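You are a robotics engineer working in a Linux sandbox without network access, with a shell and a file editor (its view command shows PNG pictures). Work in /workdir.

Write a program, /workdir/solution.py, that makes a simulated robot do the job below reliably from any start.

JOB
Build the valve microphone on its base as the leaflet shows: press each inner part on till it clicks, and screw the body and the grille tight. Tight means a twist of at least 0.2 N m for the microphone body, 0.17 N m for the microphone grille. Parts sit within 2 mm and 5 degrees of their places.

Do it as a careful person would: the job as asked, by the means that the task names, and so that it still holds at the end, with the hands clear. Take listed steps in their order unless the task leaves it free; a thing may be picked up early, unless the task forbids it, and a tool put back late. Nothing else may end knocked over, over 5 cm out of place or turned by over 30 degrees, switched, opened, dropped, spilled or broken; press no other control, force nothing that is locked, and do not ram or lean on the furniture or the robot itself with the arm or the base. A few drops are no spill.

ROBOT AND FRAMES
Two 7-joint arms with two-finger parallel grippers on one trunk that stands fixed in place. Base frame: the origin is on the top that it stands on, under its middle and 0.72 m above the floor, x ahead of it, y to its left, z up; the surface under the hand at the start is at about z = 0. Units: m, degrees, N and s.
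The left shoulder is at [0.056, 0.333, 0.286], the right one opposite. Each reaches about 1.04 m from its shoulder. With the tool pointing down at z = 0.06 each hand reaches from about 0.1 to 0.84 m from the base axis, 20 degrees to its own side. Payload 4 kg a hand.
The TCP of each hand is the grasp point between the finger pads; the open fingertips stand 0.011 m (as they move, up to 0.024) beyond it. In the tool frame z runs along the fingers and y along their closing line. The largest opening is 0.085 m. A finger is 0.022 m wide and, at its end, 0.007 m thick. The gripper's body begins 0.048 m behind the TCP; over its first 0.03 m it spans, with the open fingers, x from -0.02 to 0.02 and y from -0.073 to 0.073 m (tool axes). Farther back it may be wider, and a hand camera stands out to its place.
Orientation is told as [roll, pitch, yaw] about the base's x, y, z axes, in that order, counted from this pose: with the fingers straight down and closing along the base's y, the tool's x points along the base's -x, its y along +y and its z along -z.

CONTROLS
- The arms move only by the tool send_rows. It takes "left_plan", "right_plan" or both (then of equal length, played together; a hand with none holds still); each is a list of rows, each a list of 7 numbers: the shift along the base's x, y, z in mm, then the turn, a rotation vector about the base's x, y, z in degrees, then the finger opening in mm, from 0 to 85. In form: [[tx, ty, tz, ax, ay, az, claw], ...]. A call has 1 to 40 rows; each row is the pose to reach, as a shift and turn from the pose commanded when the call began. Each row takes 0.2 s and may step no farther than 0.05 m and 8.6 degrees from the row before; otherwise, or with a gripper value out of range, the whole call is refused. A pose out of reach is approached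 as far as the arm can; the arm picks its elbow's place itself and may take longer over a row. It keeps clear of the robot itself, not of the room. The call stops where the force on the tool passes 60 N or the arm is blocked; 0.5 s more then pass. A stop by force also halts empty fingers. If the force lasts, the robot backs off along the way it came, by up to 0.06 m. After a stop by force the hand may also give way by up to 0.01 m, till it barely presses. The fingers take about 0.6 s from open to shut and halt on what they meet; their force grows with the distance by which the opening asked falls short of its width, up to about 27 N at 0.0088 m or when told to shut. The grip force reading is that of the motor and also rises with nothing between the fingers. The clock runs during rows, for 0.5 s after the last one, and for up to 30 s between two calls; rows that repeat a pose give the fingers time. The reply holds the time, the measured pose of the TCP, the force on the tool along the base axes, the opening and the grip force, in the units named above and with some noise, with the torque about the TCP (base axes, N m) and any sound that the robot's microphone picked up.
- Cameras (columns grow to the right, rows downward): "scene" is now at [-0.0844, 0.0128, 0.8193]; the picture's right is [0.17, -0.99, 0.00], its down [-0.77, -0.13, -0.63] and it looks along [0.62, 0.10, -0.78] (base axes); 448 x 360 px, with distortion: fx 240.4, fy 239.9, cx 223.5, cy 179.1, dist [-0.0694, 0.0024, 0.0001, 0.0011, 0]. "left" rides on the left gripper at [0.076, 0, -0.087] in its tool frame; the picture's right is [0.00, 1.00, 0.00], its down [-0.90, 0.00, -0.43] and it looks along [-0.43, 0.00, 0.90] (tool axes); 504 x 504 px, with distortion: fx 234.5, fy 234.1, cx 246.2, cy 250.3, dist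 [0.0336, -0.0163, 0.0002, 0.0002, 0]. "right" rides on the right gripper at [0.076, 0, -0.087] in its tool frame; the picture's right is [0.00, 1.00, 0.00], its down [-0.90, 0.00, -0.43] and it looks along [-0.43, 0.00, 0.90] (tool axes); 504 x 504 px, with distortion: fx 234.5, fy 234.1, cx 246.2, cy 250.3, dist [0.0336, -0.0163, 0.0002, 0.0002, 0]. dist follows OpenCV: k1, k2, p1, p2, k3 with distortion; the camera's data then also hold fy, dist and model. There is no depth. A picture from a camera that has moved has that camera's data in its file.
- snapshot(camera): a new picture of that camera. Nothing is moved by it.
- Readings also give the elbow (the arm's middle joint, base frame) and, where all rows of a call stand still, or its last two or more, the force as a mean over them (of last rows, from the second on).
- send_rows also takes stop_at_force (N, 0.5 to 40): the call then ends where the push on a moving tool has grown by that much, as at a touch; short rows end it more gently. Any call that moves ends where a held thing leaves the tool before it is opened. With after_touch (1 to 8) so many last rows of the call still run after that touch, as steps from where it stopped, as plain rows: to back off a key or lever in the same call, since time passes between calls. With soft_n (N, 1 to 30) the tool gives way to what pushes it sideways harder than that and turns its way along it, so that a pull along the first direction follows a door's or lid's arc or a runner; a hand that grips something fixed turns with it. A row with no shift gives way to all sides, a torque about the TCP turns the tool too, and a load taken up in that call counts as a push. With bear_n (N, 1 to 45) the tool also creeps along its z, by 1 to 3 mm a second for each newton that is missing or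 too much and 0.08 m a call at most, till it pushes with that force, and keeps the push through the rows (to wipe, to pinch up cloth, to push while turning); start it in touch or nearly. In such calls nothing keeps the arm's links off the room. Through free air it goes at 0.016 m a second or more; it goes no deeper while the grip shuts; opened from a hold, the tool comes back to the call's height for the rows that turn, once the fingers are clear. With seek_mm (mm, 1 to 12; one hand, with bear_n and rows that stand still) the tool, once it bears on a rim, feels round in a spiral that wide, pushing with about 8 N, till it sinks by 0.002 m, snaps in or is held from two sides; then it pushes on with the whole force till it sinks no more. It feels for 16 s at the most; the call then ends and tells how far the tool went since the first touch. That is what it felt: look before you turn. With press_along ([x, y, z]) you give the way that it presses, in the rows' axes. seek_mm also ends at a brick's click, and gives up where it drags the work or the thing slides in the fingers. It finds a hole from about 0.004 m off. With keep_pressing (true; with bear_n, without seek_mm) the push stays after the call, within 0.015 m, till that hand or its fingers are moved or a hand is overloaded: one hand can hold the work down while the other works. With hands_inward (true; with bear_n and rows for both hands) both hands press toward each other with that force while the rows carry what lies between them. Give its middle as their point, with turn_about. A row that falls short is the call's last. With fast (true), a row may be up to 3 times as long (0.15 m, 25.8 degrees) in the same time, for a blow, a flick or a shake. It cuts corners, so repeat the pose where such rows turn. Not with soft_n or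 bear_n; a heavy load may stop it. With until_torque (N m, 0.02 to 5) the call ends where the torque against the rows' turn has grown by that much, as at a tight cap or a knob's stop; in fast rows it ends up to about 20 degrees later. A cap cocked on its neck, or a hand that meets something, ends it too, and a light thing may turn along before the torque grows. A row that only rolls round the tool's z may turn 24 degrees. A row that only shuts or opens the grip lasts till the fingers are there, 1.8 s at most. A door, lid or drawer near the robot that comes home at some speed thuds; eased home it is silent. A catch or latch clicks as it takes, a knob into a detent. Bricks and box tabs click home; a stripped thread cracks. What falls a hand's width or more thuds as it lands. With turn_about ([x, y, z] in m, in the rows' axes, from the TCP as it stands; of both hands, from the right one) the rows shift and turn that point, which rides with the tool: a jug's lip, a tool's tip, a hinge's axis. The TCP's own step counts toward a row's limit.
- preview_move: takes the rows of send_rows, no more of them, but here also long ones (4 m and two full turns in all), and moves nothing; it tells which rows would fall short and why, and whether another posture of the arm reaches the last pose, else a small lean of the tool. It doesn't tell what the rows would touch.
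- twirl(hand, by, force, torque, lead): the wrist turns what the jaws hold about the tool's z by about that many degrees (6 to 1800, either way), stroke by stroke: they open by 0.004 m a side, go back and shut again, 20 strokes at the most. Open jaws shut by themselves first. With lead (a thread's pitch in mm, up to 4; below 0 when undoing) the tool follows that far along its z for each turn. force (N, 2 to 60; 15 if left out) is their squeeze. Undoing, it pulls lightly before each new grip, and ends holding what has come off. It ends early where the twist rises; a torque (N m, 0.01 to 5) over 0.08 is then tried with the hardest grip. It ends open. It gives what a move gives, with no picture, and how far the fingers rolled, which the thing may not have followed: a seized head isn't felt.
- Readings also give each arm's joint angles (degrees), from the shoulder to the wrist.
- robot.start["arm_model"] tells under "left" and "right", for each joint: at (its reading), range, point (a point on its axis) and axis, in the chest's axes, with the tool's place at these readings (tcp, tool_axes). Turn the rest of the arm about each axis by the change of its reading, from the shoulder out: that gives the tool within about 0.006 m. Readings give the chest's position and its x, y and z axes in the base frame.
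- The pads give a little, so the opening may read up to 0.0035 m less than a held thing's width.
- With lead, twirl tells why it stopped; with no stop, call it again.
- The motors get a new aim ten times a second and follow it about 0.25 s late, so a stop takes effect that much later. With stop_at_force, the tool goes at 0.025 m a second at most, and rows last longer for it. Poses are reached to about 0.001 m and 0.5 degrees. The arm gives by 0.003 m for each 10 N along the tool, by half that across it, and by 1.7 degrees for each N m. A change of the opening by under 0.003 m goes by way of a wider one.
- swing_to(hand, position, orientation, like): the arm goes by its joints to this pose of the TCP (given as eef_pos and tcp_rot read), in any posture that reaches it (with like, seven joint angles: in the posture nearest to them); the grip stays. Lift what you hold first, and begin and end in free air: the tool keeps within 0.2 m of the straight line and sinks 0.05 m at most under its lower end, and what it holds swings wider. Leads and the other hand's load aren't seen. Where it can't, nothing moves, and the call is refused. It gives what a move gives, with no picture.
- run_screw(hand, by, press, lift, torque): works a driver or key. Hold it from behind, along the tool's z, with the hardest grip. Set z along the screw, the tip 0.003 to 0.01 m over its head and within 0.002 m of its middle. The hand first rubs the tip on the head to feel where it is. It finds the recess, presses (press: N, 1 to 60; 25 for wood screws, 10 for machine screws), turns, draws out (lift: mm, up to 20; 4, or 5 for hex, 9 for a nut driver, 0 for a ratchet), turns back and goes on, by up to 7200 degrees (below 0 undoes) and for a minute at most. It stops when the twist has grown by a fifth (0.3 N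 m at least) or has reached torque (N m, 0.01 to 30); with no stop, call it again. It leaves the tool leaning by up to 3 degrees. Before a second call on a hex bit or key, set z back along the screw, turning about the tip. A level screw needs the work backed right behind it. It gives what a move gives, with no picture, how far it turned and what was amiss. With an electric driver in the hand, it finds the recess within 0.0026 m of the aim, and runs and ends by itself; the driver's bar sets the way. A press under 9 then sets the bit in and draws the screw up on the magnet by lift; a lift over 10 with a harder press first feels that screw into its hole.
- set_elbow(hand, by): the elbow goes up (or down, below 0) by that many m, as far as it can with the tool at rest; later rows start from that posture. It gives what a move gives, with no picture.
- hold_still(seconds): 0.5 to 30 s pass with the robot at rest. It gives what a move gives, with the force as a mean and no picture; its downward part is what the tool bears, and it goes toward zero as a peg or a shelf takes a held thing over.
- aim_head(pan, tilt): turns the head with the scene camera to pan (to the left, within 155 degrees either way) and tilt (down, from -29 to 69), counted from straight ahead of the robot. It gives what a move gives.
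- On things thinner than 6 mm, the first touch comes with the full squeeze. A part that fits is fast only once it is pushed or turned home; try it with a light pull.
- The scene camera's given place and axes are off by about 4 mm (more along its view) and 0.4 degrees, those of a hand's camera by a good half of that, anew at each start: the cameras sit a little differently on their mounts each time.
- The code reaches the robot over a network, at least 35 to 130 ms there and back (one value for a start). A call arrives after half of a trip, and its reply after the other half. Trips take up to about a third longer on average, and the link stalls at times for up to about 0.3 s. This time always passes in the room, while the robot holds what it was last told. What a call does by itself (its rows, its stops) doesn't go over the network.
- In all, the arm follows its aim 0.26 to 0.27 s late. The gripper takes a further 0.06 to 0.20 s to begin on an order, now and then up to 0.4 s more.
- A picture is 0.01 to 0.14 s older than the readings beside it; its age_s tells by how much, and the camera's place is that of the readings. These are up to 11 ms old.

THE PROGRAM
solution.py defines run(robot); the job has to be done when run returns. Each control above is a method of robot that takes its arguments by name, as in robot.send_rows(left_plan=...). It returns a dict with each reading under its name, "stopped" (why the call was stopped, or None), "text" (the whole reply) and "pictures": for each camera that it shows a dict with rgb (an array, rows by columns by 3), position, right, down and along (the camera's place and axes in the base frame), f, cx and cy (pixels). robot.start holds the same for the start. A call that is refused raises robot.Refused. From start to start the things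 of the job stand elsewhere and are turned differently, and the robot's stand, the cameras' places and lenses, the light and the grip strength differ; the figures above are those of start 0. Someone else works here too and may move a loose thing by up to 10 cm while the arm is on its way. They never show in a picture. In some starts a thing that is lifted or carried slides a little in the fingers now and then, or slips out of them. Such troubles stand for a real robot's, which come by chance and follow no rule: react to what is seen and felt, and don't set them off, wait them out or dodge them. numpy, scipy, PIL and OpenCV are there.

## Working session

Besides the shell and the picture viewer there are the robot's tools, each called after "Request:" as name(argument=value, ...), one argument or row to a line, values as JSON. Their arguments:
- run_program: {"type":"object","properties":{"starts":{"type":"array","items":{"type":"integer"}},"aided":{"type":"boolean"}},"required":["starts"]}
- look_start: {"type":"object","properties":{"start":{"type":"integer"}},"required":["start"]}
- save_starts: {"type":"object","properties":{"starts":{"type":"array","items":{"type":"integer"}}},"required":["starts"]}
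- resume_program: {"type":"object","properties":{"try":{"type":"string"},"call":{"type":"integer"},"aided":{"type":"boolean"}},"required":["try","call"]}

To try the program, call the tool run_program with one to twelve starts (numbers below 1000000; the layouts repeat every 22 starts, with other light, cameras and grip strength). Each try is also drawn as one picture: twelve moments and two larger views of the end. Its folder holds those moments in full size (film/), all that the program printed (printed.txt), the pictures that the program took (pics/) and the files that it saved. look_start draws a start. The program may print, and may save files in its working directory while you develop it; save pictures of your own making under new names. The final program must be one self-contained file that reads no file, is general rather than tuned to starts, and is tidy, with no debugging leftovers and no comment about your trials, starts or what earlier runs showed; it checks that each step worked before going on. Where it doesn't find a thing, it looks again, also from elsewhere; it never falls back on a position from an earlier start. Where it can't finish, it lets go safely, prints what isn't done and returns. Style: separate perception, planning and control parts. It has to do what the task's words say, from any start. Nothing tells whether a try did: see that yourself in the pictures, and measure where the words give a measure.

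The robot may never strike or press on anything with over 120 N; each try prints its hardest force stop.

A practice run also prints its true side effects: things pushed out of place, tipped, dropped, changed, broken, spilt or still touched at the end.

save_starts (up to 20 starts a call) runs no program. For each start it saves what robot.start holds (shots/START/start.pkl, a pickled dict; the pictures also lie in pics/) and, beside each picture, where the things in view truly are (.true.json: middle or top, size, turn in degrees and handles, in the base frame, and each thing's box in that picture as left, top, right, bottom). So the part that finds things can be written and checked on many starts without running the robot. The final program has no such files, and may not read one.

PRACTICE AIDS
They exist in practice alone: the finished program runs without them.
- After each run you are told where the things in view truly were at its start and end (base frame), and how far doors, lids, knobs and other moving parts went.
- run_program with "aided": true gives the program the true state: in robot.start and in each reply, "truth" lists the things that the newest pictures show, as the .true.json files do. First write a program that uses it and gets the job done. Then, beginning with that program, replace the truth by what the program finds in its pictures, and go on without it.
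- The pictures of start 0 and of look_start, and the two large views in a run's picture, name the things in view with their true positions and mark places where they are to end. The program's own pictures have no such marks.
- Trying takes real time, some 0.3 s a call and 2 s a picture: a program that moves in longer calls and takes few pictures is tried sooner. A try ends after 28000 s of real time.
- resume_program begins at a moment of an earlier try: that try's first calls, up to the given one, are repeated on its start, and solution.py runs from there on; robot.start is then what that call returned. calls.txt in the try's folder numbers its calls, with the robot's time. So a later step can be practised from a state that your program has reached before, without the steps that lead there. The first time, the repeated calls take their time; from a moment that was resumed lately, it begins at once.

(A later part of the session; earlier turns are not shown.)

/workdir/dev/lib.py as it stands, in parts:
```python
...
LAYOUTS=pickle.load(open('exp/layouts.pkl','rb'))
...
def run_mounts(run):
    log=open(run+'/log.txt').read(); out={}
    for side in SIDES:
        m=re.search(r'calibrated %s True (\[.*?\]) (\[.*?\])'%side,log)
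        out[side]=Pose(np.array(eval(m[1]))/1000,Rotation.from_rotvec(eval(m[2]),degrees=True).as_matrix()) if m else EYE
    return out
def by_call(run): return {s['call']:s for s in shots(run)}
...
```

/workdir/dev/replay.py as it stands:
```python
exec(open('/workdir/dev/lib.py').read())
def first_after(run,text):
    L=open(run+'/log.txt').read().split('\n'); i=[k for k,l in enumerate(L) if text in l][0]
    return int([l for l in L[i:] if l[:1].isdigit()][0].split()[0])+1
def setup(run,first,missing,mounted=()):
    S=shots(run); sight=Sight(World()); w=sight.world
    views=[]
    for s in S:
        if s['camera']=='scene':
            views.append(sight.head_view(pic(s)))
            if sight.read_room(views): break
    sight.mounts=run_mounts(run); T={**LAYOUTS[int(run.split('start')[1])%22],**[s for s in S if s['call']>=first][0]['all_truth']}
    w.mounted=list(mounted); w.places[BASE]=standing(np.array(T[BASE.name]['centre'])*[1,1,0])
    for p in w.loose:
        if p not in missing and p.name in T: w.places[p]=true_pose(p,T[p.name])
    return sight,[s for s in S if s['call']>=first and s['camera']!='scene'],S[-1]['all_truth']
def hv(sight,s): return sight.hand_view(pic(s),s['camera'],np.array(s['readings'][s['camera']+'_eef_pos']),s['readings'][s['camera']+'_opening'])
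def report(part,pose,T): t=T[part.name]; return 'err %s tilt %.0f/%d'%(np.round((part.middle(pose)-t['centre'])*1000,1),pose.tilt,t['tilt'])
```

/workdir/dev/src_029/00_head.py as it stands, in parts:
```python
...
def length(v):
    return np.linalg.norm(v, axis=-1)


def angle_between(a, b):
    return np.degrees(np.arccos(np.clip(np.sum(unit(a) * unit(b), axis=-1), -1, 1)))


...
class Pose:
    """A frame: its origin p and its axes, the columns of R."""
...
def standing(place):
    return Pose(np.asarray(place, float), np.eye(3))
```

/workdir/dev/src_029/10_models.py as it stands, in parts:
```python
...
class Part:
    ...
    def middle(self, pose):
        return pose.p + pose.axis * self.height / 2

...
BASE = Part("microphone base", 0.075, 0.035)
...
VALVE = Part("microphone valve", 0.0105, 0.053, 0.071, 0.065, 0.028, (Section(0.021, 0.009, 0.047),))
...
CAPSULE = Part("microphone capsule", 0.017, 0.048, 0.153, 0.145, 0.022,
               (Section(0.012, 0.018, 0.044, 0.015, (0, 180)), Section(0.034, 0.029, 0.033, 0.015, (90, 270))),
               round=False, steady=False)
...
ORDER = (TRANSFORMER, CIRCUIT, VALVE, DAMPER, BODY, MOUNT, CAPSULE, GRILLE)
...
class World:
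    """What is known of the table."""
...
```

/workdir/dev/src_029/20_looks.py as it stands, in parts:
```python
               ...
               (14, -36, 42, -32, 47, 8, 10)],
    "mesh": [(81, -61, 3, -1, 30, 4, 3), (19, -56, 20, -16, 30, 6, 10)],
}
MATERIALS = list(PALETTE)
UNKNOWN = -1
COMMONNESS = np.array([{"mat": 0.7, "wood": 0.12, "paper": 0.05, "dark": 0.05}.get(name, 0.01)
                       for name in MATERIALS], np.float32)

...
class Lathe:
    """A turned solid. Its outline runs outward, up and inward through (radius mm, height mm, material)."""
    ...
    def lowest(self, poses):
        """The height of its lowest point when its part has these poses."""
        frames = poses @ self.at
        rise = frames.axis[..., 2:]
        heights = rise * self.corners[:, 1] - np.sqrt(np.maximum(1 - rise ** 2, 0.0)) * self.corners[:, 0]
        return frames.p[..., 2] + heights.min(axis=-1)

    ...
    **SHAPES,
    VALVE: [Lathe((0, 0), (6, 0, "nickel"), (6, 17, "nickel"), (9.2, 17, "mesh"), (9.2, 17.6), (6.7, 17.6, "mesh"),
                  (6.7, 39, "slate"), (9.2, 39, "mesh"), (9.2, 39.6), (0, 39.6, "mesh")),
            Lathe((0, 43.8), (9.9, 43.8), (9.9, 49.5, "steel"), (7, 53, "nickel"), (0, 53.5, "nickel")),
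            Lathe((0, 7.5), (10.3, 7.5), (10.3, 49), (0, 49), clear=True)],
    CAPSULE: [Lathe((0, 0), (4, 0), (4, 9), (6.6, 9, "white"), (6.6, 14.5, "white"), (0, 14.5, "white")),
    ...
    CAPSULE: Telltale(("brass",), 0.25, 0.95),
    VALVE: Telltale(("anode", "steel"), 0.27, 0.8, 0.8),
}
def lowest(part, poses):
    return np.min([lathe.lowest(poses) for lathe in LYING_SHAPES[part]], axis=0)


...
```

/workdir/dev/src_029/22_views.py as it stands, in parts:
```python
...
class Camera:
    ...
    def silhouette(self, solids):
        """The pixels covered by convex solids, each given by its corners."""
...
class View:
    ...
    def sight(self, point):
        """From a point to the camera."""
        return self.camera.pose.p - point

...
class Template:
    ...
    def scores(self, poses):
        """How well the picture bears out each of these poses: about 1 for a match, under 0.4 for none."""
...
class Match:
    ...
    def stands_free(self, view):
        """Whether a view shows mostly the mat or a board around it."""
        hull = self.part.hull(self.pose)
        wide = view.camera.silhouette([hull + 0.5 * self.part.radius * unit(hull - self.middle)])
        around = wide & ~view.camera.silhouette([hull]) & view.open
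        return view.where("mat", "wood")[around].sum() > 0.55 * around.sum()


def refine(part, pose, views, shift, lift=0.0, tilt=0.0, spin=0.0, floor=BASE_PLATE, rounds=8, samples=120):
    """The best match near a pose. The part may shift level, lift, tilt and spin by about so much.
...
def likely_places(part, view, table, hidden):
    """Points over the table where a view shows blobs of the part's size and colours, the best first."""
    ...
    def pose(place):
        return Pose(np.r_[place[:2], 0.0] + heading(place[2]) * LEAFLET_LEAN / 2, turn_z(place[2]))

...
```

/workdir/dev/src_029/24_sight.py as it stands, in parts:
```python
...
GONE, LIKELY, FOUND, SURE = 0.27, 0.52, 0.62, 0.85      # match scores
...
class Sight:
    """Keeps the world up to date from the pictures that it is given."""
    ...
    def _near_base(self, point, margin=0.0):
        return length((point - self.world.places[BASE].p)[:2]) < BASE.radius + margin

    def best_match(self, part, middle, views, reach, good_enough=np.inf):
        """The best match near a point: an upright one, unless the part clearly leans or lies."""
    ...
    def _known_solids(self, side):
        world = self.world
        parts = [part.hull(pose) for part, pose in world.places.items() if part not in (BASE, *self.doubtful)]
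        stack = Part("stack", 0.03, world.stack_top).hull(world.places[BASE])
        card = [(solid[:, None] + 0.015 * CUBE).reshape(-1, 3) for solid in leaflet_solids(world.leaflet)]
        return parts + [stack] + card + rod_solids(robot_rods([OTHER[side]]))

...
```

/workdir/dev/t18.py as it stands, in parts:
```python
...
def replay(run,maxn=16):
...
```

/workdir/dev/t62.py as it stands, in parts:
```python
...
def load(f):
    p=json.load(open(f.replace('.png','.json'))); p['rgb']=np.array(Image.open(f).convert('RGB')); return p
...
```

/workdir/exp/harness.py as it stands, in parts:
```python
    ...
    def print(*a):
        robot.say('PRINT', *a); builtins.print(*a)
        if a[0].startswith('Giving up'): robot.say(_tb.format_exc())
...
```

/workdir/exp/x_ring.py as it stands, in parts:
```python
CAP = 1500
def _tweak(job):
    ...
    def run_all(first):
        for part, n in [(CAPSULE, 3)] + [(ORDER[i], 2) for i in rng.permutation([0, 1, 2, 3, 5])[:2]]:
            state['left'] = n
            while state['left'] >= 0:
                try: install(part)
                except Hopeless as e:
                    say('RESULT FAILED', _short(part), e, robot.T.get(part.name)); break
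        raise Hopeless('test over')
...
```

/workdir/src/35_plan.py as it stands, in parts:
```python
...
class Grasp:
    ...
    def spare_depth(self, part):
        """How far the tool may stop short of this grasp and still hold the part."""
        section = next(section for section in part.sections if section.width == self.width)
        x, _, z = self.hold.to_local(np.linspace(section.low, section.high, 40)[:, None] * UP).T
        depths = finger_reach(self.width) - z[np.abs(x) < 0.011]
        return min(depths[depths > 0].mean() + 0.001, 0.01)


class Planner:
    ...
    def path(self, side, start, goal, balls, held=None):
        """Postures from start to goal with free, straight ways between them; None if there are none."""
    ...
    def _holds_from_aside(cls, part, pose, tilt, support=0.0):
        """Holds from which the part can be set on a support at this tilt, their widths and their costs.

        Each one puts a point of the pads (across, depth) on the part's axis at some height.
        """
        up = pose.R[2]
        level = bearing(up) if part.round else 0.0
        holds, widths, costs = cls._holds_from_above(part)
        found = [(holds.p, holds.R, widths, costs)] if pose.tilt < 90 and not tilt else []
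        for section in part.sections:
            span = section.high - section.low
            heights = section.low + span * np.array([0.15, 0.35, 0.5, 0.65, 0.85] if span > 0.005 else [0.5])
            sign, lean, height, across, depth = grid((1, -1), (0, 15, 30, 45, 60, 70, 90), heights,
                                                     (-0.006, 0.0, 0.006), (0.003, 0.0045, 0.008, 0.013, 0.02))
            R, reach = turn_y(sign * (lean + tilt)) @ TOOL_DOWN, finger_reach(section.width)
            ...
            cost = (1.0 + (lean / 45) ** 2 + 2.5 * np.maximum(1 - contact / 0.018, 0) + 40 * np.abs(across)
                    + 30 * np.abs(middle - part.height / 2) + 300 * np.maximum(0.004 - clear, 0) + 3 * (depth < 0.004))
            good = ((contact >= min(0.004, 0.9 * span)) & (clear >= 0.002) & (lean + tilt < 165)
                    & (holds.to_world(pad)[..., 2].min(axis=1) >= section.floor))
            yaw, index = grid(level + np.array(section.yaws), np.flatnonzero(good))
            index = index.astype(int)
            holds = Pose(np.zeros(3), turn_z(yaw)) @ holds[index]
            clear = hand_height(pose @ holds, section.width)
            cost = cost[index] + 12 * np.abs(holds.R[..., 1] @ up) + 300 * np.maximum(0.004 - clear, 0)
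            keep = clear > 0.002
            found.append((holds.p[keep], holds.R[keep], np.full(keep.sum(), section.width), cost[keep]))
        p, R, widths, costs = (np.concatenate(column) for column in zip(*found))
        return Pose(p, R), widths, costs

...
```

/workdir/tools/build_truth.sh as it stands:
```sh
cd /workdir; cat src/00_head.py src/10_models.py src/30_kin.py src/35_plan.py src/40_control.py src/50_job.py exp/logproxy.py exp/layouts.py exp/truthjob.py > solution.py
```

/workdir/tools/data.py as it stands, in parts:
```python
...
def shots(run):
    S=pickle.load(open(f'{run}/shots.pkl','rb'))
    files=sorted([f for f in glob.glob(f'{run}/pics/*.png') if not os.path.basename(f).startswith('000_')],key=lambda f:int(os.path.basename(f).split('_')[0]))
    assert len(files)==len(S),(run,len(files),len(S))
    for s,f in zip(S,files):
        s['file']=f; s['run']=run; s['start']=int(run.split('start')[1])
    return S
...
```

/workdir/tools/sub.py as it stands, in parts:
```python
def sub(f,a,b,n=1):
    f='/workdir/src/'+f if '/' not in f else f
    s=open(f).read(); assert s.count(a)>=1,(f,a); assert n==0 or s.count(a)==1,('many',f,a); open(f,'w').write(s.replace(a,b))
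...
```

```bash
cd /workdir && cat tools/sub.py && cp src/20_looks.py /tmp/20_looks_old.py && python3 - <<'E'
import sys; sys.path.insert(0,'tools')
from sub import sub
sub('src/20_looks.py','''    "mesh": [(81, -61, 3, -1, 30, 4, 3), (19, -56, 20, -16, 30, 6, 10)],
''','''    "mesh": [(81, -61, 3, -1, 30, 4, 3), (19, -56, 20, -16, 30, 6, 10)],
    "pins": [(50, -58, 4, 2, 33, 2.5, 4), (50, -42, 18, -12, 30, 3.5, 6)],
    "glass": [(50, -75, 7, 5, 45, 2.5, 5), (50, -78, 13, -1, 42, 3.5, 6)],
''')
sub('src/20_looks.py','''    VALVE: [Lathe((0, 0), (6, 0, "nickel"), (6, 17, "nickel"), (9.2, 17, "mesh"), (9.2, 17.6), (6.7, 17.6, "mesh"),
                  (6.7, 39, "slate"), (9.2, 39, "mesh"), (9.2, 39.6), (0, 39.6, "mesh")),
            Lathe((0, 43.8), (9.9, 43.8), (9.9, 49.5, "steel"), (7, 53, "nickel"), (0, 53.5, "nickel")),
''','''    VALVE: [Lathe((0, 0), (6, 0, "pins"), (6, 17, "pins"), (9.2, 17, "pins"), (9.2, 17.6), (6.7, 17.6, "glass"),
                  (6.7, 39, "glass"), (9.2, 39, "glass"), (9.2, 39.6), (0, 39.6, "glass")),
            Lathe((0, 43.8), (9.9, 43.8), (9.9, 49.5, "glass"), (7, 53, "glass"), (0, 53.5, "glass")),
''')
sub('src/20_looks.py','''COMMONNESS = np.array([{"mat": 0.7, "wood": 0.12, "paper": 0.05, "dark": 0.05}.get(name, 0.01)
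                       for name in MATERIALS], np.float32)''','''SHARES = {"mat": 0.7, "wood": 0.12, "paper": 0.05, "dark": 0.05, "pins": 0.001, "glass": 0.001}     # of a picture
COMMONNESS = np.array([SHARES.get(name, 0.01) for name in MATERIALS], np.float32)''')
E
cat > dev/t70.py <<'E'
exec(open('/workdir/dev/replay.py').read())
G=pickle.load(open('dev/lying_valve_poses.pkl','rb'))
for run,p,R,calls in G:
    S=by_call(run); sight=Sight(World()); sight.mounts=run_mounts(run); pose=Pose(p,R); c=VALVE.middle(pose)
    sight.world.places[BASE]=standing(np.array([5.,5,0]))
    V=[hv(sight,S[k]) for k in calls]
    at=np.array([refine(VALVE,pose,[v],0.001,rounds=4).scores[0] for v in V])
    ms=[sight.best_match(VALVE,c+[0.004,0.003,0],[v],0.011) for v in V]
    pairs=[(a,b) for a,b in zip(V,V[1:]) if angle_between(a.sight(c),b.sight(c))>25]
    m2=[sight.best_match(VALVE,c+[0.003,0.002,-0.003],list(ab),0.006) for ab in pairs]
    ok=lambda m:angle_between(m.pose.axis,pose.axis)<15
    print(run,c,'at truth',at,'\n   single',[('%.2f'%m.score)+('' if ok(m) else '!') for m in ms],'\n   pairs',[('%.2f/%.1f'%(m.score,1000*length(m.middle-c)))+('' if ok(m) else '!%d'%angle_between(m.pose.axis,pose.axis)) for m in m2])
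E
python3 dev/t70.py > /tmp/new.txt & sleep 3; cp src/20_looks.py /tmp/20_looks_new.py; cp /tmp/20_looks_old.py src/20_looks.py; python3 dev/t70.py > /tmp/old.txt & sleep 3; cp /tmp/20_looks_new.py src/20_looks.py; wait; echo OLD; cat /tmp/old.txt; echo NEW; cat /tmp/new.txt
```

```text
def sub(f,a,b,n=1):
    f='/workdir/src/'+f if '/' not in f else f
    s=open(f).read(); assert s.count(a)>=1,(f,a); assert n==0 or s.count(a)==1,('many',f,a); open(f,'w').write(s.replace(a,b))
def between(f,a,b,new):
    f='/workdir/src/'+f if '/' not in f else f
    s=open(f).read(); assert s.count(a)==1,(f,a); i=s.index(a); j=s.index(b,i) if b else len(s); open(f,'w').write(s[:i]+new+s[j:])
OLD
runs/027_start229 [0.72 0.09 0.01] at truth [0.99 1.03 0.97 0.93 1.02 0.71 0.89 0.73 0.79 0.84 0.73 0.71 0.95 0.69] 
   single ['1.00', '1.04', '0.98', '0.93', '1.00', '0.86', '0.94', '0.73', '0.80', '0.84', '0.78!', '0.76', '0.95', '0.77'] 
   pairs ['1.01/0.2', '0.95/0.8', '0.96/0.5', '0.83/1.9', '0.78/0.6', '0.82/0.6', '0.82/0.8', '0.77/2.1', '0.70/1.0', '0.83/0.8', '0.81/0.7']
runs/032_start268 [ 0.38 -0.24  0.01] at truth [0.73 0.79 0.91 1.03 1.09 0.69] 
   single ['0.74', '0.80', '0.92', '1.05', '1.11', '0.70'] 
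   pairs ['0.83/0.2', '1.06/0.4', '0.90/0.2']
runs/032_start268 [ 0.38 -0.24  0.01] at truth [0.56 0.68 0.78 0.8  0.9  0.78 0.75 1.13] 
   single ['0.62', '0.69', '0.78', '0.81', '0.92', '0.79', '0.76', '1.13'] 
   pairs ['0.64/1.1', '0.78/0.5', '0.85/1.6', '0.76/0.6', '0.94/0.2']
runs/032_start268 [ 0.45 -0.18  0.01] at truth [0.82 0.72 0.82 0.91 0.98 0.86 0.97 0.85 0.94] 
   single ['0.87', '0.72', '0.83', '0.91', '0.99', '0.87', '0.99', '0.84', '0.94'] 
   pairs ['0.78/0.7', '0.84/0.4', '0.94/0.7', '0.91/0.5', '0.91/0.5', '0.90/0.7', '0.89/1.1']
runs/032_start268 [ 0.39 -0.21  0.01] at truth [0.81 1.   1.09 1.07 0.73] 
   single ['0.91', '1.01', '1.10', '1.10', '0.77!'] 
   pairs ['0.91/0.4', '1.04/0.9', '0.88/0.2']
runs/032_start268 [ 0.25 -0.15  0.02] at truth [0.61 0.51 0.48 0.61 0.65 0.49 0.49 0.65 0.67 0.5  0.57 0.65 0.6  0.73] 
   single ['0.61', '0.51!', '0.68!', '0.64', '0.67', '0.52', '0.49', '0.65', '0.70', '0.50!', '0.57', '0.65', '0.62', '0.72'] 
   pairs ['0.54/0.1', '0.50/1.5', '0.55/1.7', '0.63/0.3', '0.57/0.2', '0.47/0.4', '0.65/1.2', '0.57/1.0', '0.52/0.7', '0.61/1.5', '0.67/1.9']
runs/032_start268 [ 0.24 -0.12  0.02] at truth [0.7  0.72 0.54 0.52 0.12 0.67 0.7  0.62 0.54 0.73 0.52 0.62 0.53 0.44] 
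   single ['0.76', '0.75', '0.56', '0.51', '0.38!', '0.67', '0.71', '0.64', '0.58', '0.74', '0.54', '0.68!', '0.52', '0.44'] 
   pairs ['0.63/1.1', '0.40/0.4', '0.66/0.3', '0.59/0.5', '0.64/0.7', '0.63/0.6', '0.57/0.3', '0.47/2.2']
runs/032_start275 [ 0.49 -0.79  0.01] at truth [0.51 0.67] 
   single ['0.52', '0.69'] 
   pairs []
NEW
runs/027_start229 [0.72 0.09 0.01] at truth [1.03 1.06 1.03 1.01 1.02 0.83 1.03 0.88 0.94 0.92 0.82 0.78 0.99 0.78] 
   single ['1.04', '1.08', '1.05', '1.02', '1.04', '0.84', '1.06', '0.90', '0.96', '0.92', '0.87', '0.82', '0.99', '0.85'] 
   pairs ['1.05/0.4', '1.02/0.8', '1.01/0.4', '0.92/2.4', '0.94/1.9', '0.97/0.7', '0.94/0.8', '0.88/2.1', '0.76/0.3', '0.88/0.8', '0.88/0.7']
runs/032_start268 [ 0.38 -0.24  0.01] at truth [0.75 0.96 0.86 1.15 1.19 0.82] 
   single ['0.75', '0.98', '0.88', '1.16', '1.20', '0.82'] 
   pairs ['0.90/0.7', '1.17/0.7', '1.01/0.3']
runs/032_start268 [ 0.38 -0.24  0.01] at truth [0.64 0.87 0.95 0.89 0.97 0.84 0.78 1.22] 
   single ['0.75', '0.87', '0.95', '0.90', '0.98', '0.85', '0.80', '1.23'] 
   pairs ['0.76/1.0', '0.91/0.4', '0.93/1.6', '0.81/0.6', '1.00/0.5']
runs/032_start268 [ 0.45 -0.18  0.01] at truth [0.88 0.84 0.98 0.95 1.   0.9  1.   0.93 0.99] 
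   single ['0.92', '0.85', '0.99', '0.96', '1.00', '0.91', '1.01', '0.92', '0.99'] 
   pairs ['0.84/0.6', '0.96/0.6', '0.98/0.6', '0.94/0.4', '0.94/0.5', '0.96/0.6', '0.96/1.1']
runs/032_start268 [ 0.39 -0.21  0.01] at truth [0.86 0.96 1.19 1.16 0.85] 
   single ['0.94', '0.97', '1.20', '1.16', '0.85'] 
   pairs ['0.91/0.4', '1.07/1.0', '1.00/0.1']
runs/032_start268 [ 0.25 -0.15  0.02] at truth [1.19 0.97 1.11 0.85 1.25 0.72 1.03 1.2  0.77 0.83 1.2  1.01 1.14 1.28] 
   single ['1.21', '0.98', '1.12', '0.86', '1.28', '0.79', '1.07', '1.24', '0.79', '0.84', '1.22', '1.01', '1.18', '1.30'] 
   pairs ['1.08/0.1', '1.04/1.2', '0.98/2.1', '1.03/0.1', '0.99/0.5', '0.86/0.9', '0.98/1.1', '0.79/1.1', '1.00/0.8', '1.11/1.4', '1.21/2.0']
runs/032_start268 [ 0.24 -0.12  0.02] at truth [1.07 1.09 0.82 0.87 0.57 1.16 1.19 0.75 0.9  1.23 1.   1.14 1.02 0.98] 
   single ['1.11', '1.11', '0.78', '0.87', '0.85!', '1.16', '1.20', '0.80', '0.93', '1.24', '1.00', '1.16', '1.00', '1.02'] 
   pairs ['0.94/1.5', '0.87/0.5', '0.97/0.4', '0.82/0.8', '1.07/1.2', '1.09/1.0', '1.08/1.5', '1.00/1.5']
runs/032_start275 [ 0.49 -0.79  0.01] at truth [0.65 0.65] 
   single ['0.72', '0.64'] 
   pairs []
```

```bash
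cd /workdir && sed -i 's/VALVE: Telltale(("anode", "steel"), 0.27, 0.8, 0.8)/VALVE: Telltale(("anode", "steel"), 0.27, 0.8, 0.88)/' src/20_looks.py && cp src/20_looks.py /tmp/20_looks_new.py && cat > dev/t71.py <<'E'
exec(open('/workdir/dev/replay.py').read())
res=[]
for run in sorted(glob.glob('runs/028_*'))[:11]+['runs/032_start268','runs/032_start275']:
    S0=shots(run); hand=[s for s in S0 if s['camera']!='scene']
    for first,missing in ((hand[0]['call'],ORDER),(hand[-12]['call'],ORDER)):
        sight,S,T=setup(run,first,missing); w=sight.world
        for s in S[:9:2]:
            v=hv(sight,s); t={**LAYOUTS[int(run.split('start')[1])%22],**s['all_truth']}; c=np.array(t[VALVE.name]['centre'])
            hidden=v.camera.silhouette(sight._known_solids(v.side))
            for pl in likely_places(VALVE,v,w.table,hidden)[:4]:
                if length(v.sight(pl))>0.68 or length((pl-c)[:2])<0.04 or sight._near_base(pl,0.06): continue
                m=sight.best_match(VALVE,pl,[v],0.0113,0.75)
                if m.score>LIKELY and (m.stands_free(v) or m.score>SURE):
                    near=min(t,key=lambda k:length((np.array(t[k].get('centre',[9,9,9]))-m.middle)[:2]))
                    print(run,s['call'],'%.2f'%m.score,round(m.pose.tilt),near,'%.3f'%length((np.array(t[near]['centre'])-m.middle)[:2])); res.append((m.score,m.pose.tilt))
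r=np.array(res); l=r[(r[:,1]>45)&(r[:,1]<135),0]; print('TOTAL',len(r),'lying',len(l),np.sort(l)[::-1][:25])
E
time (python3 dev/t71.py > /tmp/new.txt 2>&1 & sleep 3; cp /tmp/20_looks_old.py src/20_looks.py; python3 dev/t71.py > /tmp/old.txt 2>&1 & sleep 3; cp /tmp/20_looks_new.py src/20_looks.py; wait); tail -1 /tmp/old.txt /tmp/new.txt 2>/dev/null || tail -n 1 /tmp/old.txt /tmp/new.txt; awk '$4>45 && $4<135 && $3>0.66' /tmp/new.txt
```

```text
==> /tmp/old.txt <==
TOTAL 45 lying 29 [0.72 0.72 0.69 0.67 0.66 0.65 0.64 0.63 0.63 0.63 0.63 0.62 0.62 0.62 0.61 0.6  0.59 0.59 0.59 0.58 0.58 0.56 0.56 0.54 0.54]

==> /tmp/new.txt <==
TOTAL 75 lying 62 [0.73 0.67 0.65 0.65 0.65 0.65 0.65 0.64 0.63 0.63 0.62 0.62 0.62 0.62 0.61 0.61 0.61 0.61 0.61 0.61 0.6  0.6  0.6  0.6  0.6 ]
runs/028_start240 30 0.73 90 round circuit board 0.342
runs/028_start243 317 0.67 90 microphone grille 0.060
TOTAL 75 lying 62 [0.73 0.67 0.65 0.65 0.65 0.65 0.65 0.64 0.63 0.63 0.62 0.62 0.62 0.62 0.61 0.61 0.61 0.61 0.61 0.61 0.6  0.6  0.6  0.6  0.6 ]
real	1m35.625s
user	2m57.407s
sys	0m2.022s
```

```bash
cd /workdir && sed -i 's/0.27, 0.8, 0.88)/0.27, 0.8, 0.9)/' src/20_looks.py && python3 - <<'E'
import sys; sys.path.insert(0,'tools')
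from sub import sub
sub('35_plan.py','return min(depths[depths > 0].mean() + 0.001, 0.01)','return depths[depths > 0].mean() + (0.001 if part.round else 0.003)')
sub('35_plan.py','''            cost = cost[index] + 12 * np.abs(holds.R[..., 1] @ up) + 300 * np.maximum(0.004 - clear, 0)
''','''            cost = cost[index] + 12 * np.abs(holds.R[..., 1] @ up) + 300 * np.maximum(ground + 0.004 - clear, 0)
''')
sub('35_plan.py','''        up = pose.R[2]
''','''        up, ground = pose.R[2], max(lowest(part, pose), 0.0)
''')
sub('exp/x_ring.py','CAP = 1500','CAP = 1000')
sub('exp/x_ring.py','[(CAPSULE, 3)] + [(ORDER[i], 2) for i in rng.permutation([0, 1, 2, 3, 5])[:2]]','[(CAPSULE, 3), (VALVE, 1)]')
E
cat dev/smoke.py | head -20; tools/build.sh dev exp/x_ring.py; timeout 100 python3 dev/smoke.py 2>&1 | tail -5; cat dev/t66.py
```

```text
# kinematic mock: checks that the built solution gets through its first calls
import os,sys,pickle,numpy as np,tempfile
os.environ['OPENBLAS_NUM_THREADS']='1'
src=open('/workdir/solution.py').read(); G={}; exec(compile(src,'solution.py','exec'),G)
sys.path.insert(0,'/workdir/tools'); os.chdir('/workdir'); from data import *
S=shots('runs/025_start208'); P=[pic(s) for s in S[:8]]; start=pickle.load(open('shots/1/start.pkl','rb')); os.chdir(tempfile.mkdtemp())
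from scipy.spatial.transform import Rotation as Ro
class R:
    class Refused(Exception): pass
    def __init__(s): s.start=start; s.r=dict(start,text='',stopped=None); s.n=0
    def send_rows(s,**k):
        side='left' if 'left_plan' in k else 'right'; row=k[side+'_plan'][-1]; r=s.r=dict(s.r)
        r[side+'_eef_pos']=list(np.array(r[side+'_eef_pos'])+np.array(row[:3])/1000); r[side+'_opening']=row[6]/1000
        r[side+'_tcp_rot']=list((Ro.from_rotvec(row[3:6],degrees=True)*Ro.from_euler('xyz',r[side+'_tcp_rot'],degrees=True)).as_euler('xyz',degrees=True)); return r
    def swing_to(s,hand,position,orientation,like):
        s.n+=1
        if s.n%4==0: raise s.Refused('mock')
        r=s.r=dict(s.r); r[hand+'_eef_pos']=position; r[hand+'_tcp_rot']=orientation; r[hand+'_joint angles']=like; return r
    def aim_head(s,**k): return s.r
    def snapshot(s,camera): return dict(pictures={camera:P[0] if camera=='scene' else P[1]})
2389 solution.py
28 t=0.0 swing_to r   p=[0.18506300747216495,-0.7047323839028944,0.47098177175533285] r=[8.044959653277093,6.937148177373225,95.44518894514685] F=[0.1
29 t=0.0 swing_to r   p=[0.16348588172668282,-0.716214568470044,0.3941825442670575] r=[1.1715238960012688e-16,4.999999999999994,105.0] F=[0.1,-0.2,0.4
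# PRINT Not mounted: output transformer, round circuit board, microphone valve, valve damper, microphone body, capsule mount, microphone capsule, micr
# cpu 3.4

exec(open('/workdir/dev/lib.py').read())
for run in sorted(glob.glob('runs/032_*')):
    print(run); S=by_call(run); L=open(run+'/log.txt').read().split('\n'); part=None; last=None; touch=None; g=None; st=None; pre=False
    for l in L:
        m=re.match(r'(\d+) snapshot \w+ (pre|look) (.*)',l)
        if m: last=S[int(m[1])]; part=m[3]; pre=m[2]=='pre'
        if part!='microphone capsule': continue
        if l.startswith('# settle'): st=l[17:]
        if l.startswith('# grasp'):
            t=last['all_truth'][part]; print('\n  z=%.0f'%(t['centre'][2]*1000),st[st.index('err'):],l[8:-5].replace("'",'').replace(', None, 0.0',''),end=' '); touch=None
        m=re.search(r'p=(\[.*?\]) r=(\[.*?\]).* o=([\d.]+)',l)
        if m and pre and 'stop_at_force' in l and 'stopped' in l:
            tool=Pose(np.array(eval(m[1])),Rotation.from_euler('xyz',eval(m[2]),degrees=True).as_matrix()@TOOL_DOWN); b=hand_balls(float(m[3])); z=tool.to_world(b[:,:3])[:,2]-b[:,3]
            touch='touch tips %.0f/%.0f'%(z[b[:,1]>0].min()*1000,z[b[:,1]<0].min()*1000)
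        elif m and touch: print(touch,end=' '); touch=None; pre=False
        if l.startswith('# PRINT Trying'): print('X',l[22:45],end=' ')
        if l.startswith('# RESULT'): print(l[2:16],end=' '); pre=False
    print()
```

Request:
run_program(
  starts=[286,287,288,290,291,292],
  aided=true,
)

```text
start 286: the program ran to its end; ended at 725 s after 349 calls; force stops 0; side effects: none; picture: runs/033_start286/film.png
truly, at the start (base frame, m): microphone base middle [0.583, 0.27, 0.018], turned -2.0 degrees; output transformer middle [0.829, 0.319, 0.017], turned -167.0 degrees; round circuit board middle [0.77, 0.173, 0.01], turned 152.0 degrees; microphone valve middle [1.013, 0.03, 0.027], turned -152.0 degrees; valve damper middle [0.595, 0.018, 0.008], turned 131.0 degrees; microphone body middle [0.399, 0.328, 0.057], turned -36.0 degrees; capsule mount middle [0.338, 0.236, 0.011], turned 136.0 degrees; microphone capsule middle [0.341, 0.127, 0.033], turned 45.0 degrees; microphone grille middle [0.367, 0.054, 0.046], turned -142.0 degrees; microphone shell board middle [0.342, 0.122, 0.01], turned -176.0 degrees
truly, at the end (base frame, m): microphone base middle [0.583, 0.27, 0.018], turned -2.0 degrees; output transformer middle [0.829, 0.319, 0.017], turned -167.0 degrees; round circuit board middle [0.77, 0.173, 0.01], turned 152.0 degrees; microphone valve middle [0.299, -0.061, 0.027], turned -43.0 degrees; valve damper middle [0.595, 0.018, 0.008], turned 131.0 degrees; microphone body middle [0.399, 0.328, 0.057], turned -36.0 degrees; capsule mount middle [0.48, 0.12, 0.011], turned 152.0 degrees; microphone capsule middle [0.211, 0.03, 0.007], turned 142.0 degrees; microphone grille middle [0.367, 0.054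, 0.046], turned -142.0 degrees
Trying again: the microphone capsule slipped out of the fingers.
Giving up: test over.
Not mounted: output transformer, round circuit board, microphone valve, valve damper, microphone body, capsule mount, microphone capsule, microphone grille.

start 287: the program ran to its end; ended at 701 s after 326 calls; force stops 0; side effects: none; picture: runs/033_start287/film.png
truly, at the start (base frame, m): microphone base middle [0.489, 0.2, 0.018], turned 112.0 degrees; output transformer middle [0.667, 0.131, 0.017], turned -173.0 degrees; round circuit board middle [0.748, 0.176, 0.019], turned -156.0 degrees; microphone valve middle [0.799, 0.278, 0.027], turned 128.0 degrees; valve damper middle [0.944, 0.135, 0.008], turned -37.0 degrees; microphone body middle [0.394, 0.049, 0.057], turned -35.0 degrees; capsule mount middle [0.264, 0.019, 0.011], turned -77.0 degrees; microphone capsule middle [0.31, 0.19, 0.024], turned -113.0 degrees; microphone grille middle [0.201, 0.281, 0.037], turned 111.0 degrees; microphone leaflet middle [0.609, -0.194, 0.133], turned 179.0 degrees; microphone shell board middle [0.219, 0.126, 0.01], turned 180.0 degrees
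truly, at the end (base frame, m): microphone base middle [0.489, 0.2, 0.018], turned 112.0 degrees; output transformer middle [0.667, 0.131, 0.017], turned -173.0 degrees; round circuit board middle [0.748, 0.176, 0.019], turned -156.0 degrees; microphone valve middle [0.3, -0.211, 0.027], turned -72.0 degrees; microphone body middle [0.481, 0.029, 0.057], turned -21.0 degrees; capsule mount middle [0.264, 0.019, 0.011], turned -77.0 degrees; microphone capsule middle [0.189, 0.137, 0.019], turned -82.0 degrees; microphone grille middle [0.201, 0.281, 0.037], turned 111.0 degrees
Trying again: the fingers met something on their way to the microphone capsule.
Trying again: no hand can take the microphone capsule.
Trying again: no hand can take the microphone capsule.
Trying again: no hand can take the microphone capsule.
Giving up: test over.
Not mounted: output transformer, round circuit board, microphone valve, valve damper, microphone body, capsule mount, microphone capsule, microphone grille.

start 288: the program ran to its end; ended at 694 s after 324 calls; force stops 0; side effects: none; picture: runs/033_start288/film.png
truly, at the start (base frame, m): microphone base middle [0.575, -0.097, 0.018], turned -174.0 degrees; output transformer middle [0.457, -0.514, 0.017], turned 119.0 degrees; round circuit board middle [0.453, -0.415, 0.019], turned -72.0 degrees; microphone valve middle [0.456, -0.25, 0.027], turned -173.0 degrees; valve damper middle [0.386, -0.416, 0.012], turned -110.0 degrees; microphone body middle [0.349, 0.029, 0.057], turned 134.0 degrees; capsule mount middle [0.46, 0.152, 0.02], turned -11.0 degrees; microphone capsule middle [0.341, 0.255, 0.024], turned 56.0 degrees; microphone grille middle [0.595, 0.158, 0.037], turned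 -87.0 degrees; microphone insides board middle [0.48, -0.39, 0.009], turned 90.0 degrees; microphone shell board middle [0.48, 0.23, 0.01], turned 90.0 degrees; microphone leaflet middle [0.178, -0.045, 0.133], turned 86.0 degrees
truly, at the end (base frame, m): microphone base middle [0.575, -0.097, 0.018], turned -174.0 degrees; output transformer middle [0.457, -0.514, 0.017], turned 119.0 degrees; round circuit board middle [0.448, -0.41, 0.019], turned -75.0 degrees; microphone valve middle [0.63, 0.3, 0.027], turned -146.0 degrees; valve damper middle [0.382, -0.404, 0.012], turned -72.0 degrees; microphone body middle [0.349, 0.029, 0.057], turned 134.0 degrees; capsule mount middle [0.46, 0.152, 0.02], turned -11.0 degrees; microphone capsule middle [0.555, 0.413, 0.007], turned -27.0 degrees; microphone grille middle [0.595, 0.158, 0.037], turned -87.0 degrees
Trying again: the fingers met something on their way to the microphone capsule.
Trying again: the fingers met something on their way to the microphone capsule.
Trying again: no hand can take the microphone capsule.
Giving up: test over.
Not mounted: output transformer, round circuit board, microphone valve, valve damper, microphone body, capsule mount, microphone capsule, microphone grille.

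start 290: the program ran to its end; ended at 642 s after 300 calls; force stops 0; side effects: none; picture: runs/033_start290/film.png
truly, at the start (base frame, m): microphone base middle [0.509, -0.021, 0.018], turned 67.0 degrees; output transformer middle [0.276, -0.249, 0.02], turned -29.0 degrees; round circuit board middle [0.12, -0.141, 0.014], turned 47.0 degrees; microphone valve middle [0.331, -0.225, 0.027], turned -24.0 degrees; valve damper middle [0.402, 0.086, 0.008], turned -63.0 degrees; microphone body middle [0.684, 0.264, 0.066], turned -41.0 degrees; capsule mount middle [0.699, 0.182, 0.02], turned -58.0 degrees; microphone capsule middle [0.461, 0.201, 0.024], turned -28.0 degrees; microphone grille middle [0.538, 0.165, 0.037], turned 148.0 degrees; microphone leaflet middle [0.224, 0.207, 0.133], turned 44.0 degrees; microphone insides board middle [0.239, -0.15, 0.009], turned 44.0 degrees; microphone shell board middle [0.692, 0.263, 0.01], turned 27.0 degrees
truly, at the end (base frame, m): microphone base middle [0.509, -0.021, 0.018], turned 67.0 degrees; output transformer middle [0.269, -0.246, 0.017], turned -23.0 degrees; round circuit board middle [0.109, -0.143, 0.014], turned 37.0 degrees; microphone valve middle [0.691, 0.42, 0.027], turned -148.0 degrees; valve damper middle [0.402, 0.086, 0.008], turned -63.0 degrees; microphone body middle [0.684, 0.264, 0.066], turned -41.0 degrees; capsule mount middle [0.699, 0.182, 0.02], turned -58.0 degrees; microphone capsule middle [0.332, -0.144, 0.016], turned 55.0 degrees; microphone grille middle [0.538, 0.165, 0.037], turned 148.0 degrees
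Trying again: the fingers met something on their way to the microphone capsule.
Trying again: no hand can take the microphone capsule.
Trying again: no hand can take the microphone capsule.
Trying again: no hand can take the microphone capsule.
Trying again: no hand can take the microphone capsule.
Trying again: no hand can take the microphone capsule.
Trying again: no hand can take the microphone capsule.
Giving up: test over.
Not mounted: output transformer, round circuit board, microphone valve, valve damper, microphone body, capsule mount, microphone capsule, microphone grille.

start 291: the program ran to its end; ended at 503 s after 222 calls; force stops 0; side effects: none; picture: runs/033_start291/film.png
truly, at the start (base frame, m): microphone base middle [0.473, 0.116, 0.018], turned 177.0 degrees; output transformer middle [0.272, -0.142, 0.026], turned -62.0 degrees; round circuit board middle [0.371, 0.005, 0.01], turned 123.0 degrees; microphone valve middle [0.298, 0.079, 0.027], turned -143.0 degrees; valve damper middle [0.482, -0.206, 0.008], turned 127.0 degrees; microphone body middle [0.8, 0.233, 0.057], turned -20.0 degrees; capsule mount middle [0.794, 0.377, 0.015], turned 31.0 degrees; microphone capsule middle [0.675, 0.129, 0.024], turned 92.0 degrees; microphone grille middle [0.627, 0.204, 0.037], turned 66.0 degrees; microphone leaflet middle [0.279, 0.283, 0.133], turned 51.0 degrees; microphone shell board middle [0.703, 0.324, 0.01], turned 47.0 degrees; microphone insides board middle [0.246, -0.147, 0.009], turned 37.0 degrees
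truly, at the end (base frame, m): microphone base middle [0.473, 0.116, 0.018], turned 177.0 degrees; output transformer middle [0.272, -0.142, 0.026], turned -62.0 degrees; round circuit board middle [0.371, 0.005, 0.01], turned 123.0 degrees; microphone valve middle [0.481, -0.06, 0.027], turned -143.0 degrees; valve damper middle [0.482, -0.206, 0.008], turned 127.0 degrees; microphone body middle [0.8, 0.233, 0.057], turned -20.0 degrees; capsule mount middle [0.8, 0.38, 0.015], turned 39.0 degrees; microphone capsule middle [0.736, 0.262, 0.02], turned -128.0 degrees; microphone grille middle [0.627, 0.203, 0.037], turned 67.0 degrees
Trying again: the fingers met something on their way to the microphone capsule.
Trying again: the fingers met something on their way to the microphone capsule.
Trying again: the fingers met something on their way to the microphone capsule.
Trying again: the fingers met something on their way to the microphone capsule.
Trying again: the left arm was stopped: stopped in row 1 (left hand): the arm was blocked (upper arm on something outside); the commanded pose is now the measured one.
Trying again: the fingers met something on their way to the microphone capsule.
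Giving up: test over.
Not mounted: output transformer, round circuit board, microphone valve, valve damper, microphone body, capsule mount, microphone capsule, microphone grille.

start 292: the program ran to its end; ended at 1022 s after 410 calls; force stops 0; side effects: none; picture: runs/033_start292/film.png
truly, at the start (base frame, m): microphone base middle [0.596, 0.131, 0.018], turned 4.0 degrees; output transformer middle [0.67, -0.002, 0.017], turned -41.0 degrees; round circuit board middle [0.765, 0.288, 0.01], turned 116.0 degrees; microphone valve middle [0.578, 0.019, 0.027], turned -60.0 degrees; valve damper middle [0.734, 0.132, 0.008], turned -110.0 degrees; microphone body middle [0.351, 0.258, 0.057], turned 176.0 degrees; capsule mount middle [0.173, -0.01, 0.011], turned 133.0 degrees; microphone capsule middle [0.1, 0.155, 0.024], turned -162.0 degrees; microphone grille middle [0.498, 0.299, 0.037], turned 60.0 degrees; microphone leaflet middle [0.541, -0.181, 0.133], turned -167.0 degrees; microphone shell board middle [0.22, 0.13, 0.01], turned 180.0 degrees
truly, at the end (base frame, m): microphone base middle [0.596, 0.131, 0.018], turned 4.0 degrees; output transformer middle [0.67, -0.002, 0.017], turned -41.0 degrees; round circuit board middle [0.765, 0.288, 0.01], turned 116.0 degrees; microphone valve middle [0.257, 0.188, 0.027], turned -7.0 degrees; valve damper middle [0.734, 0.132, 0.008], turned -110.0 degrees; microphone body middle [0.351, 0.258, 0.057], turned 176.0 degrees; capsule mount middle [0.173, -0.01, 0.011], turned 133.0 degrees; microphone capsule middle [0.144, 0.174, 0.018], turned 151.0 degrees; microphone grille middle [0.498, 0.299, 0.037], turned 60.0 degrees; clamp rail middle [0.05, -0.369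, -0.164], turned 180.0 degrees; clamp rail middle [0.05, -0.329, -0.164], turned 180.0 degrees
Trying again: the microphone capsule slipped out of the fingers.
Trying again: no hand can take the microphone capsule.
Trying again: no hand can take the microphone capsule.
Trying again: no hand can take the microphone capsule.
Trying again: no hand can take the microphone capsule.
Trying again: no hand can take the microphone capsule.
Trying again: no hand can take the microphone capsule.
CRASH SystemExit('dev time cap')
```

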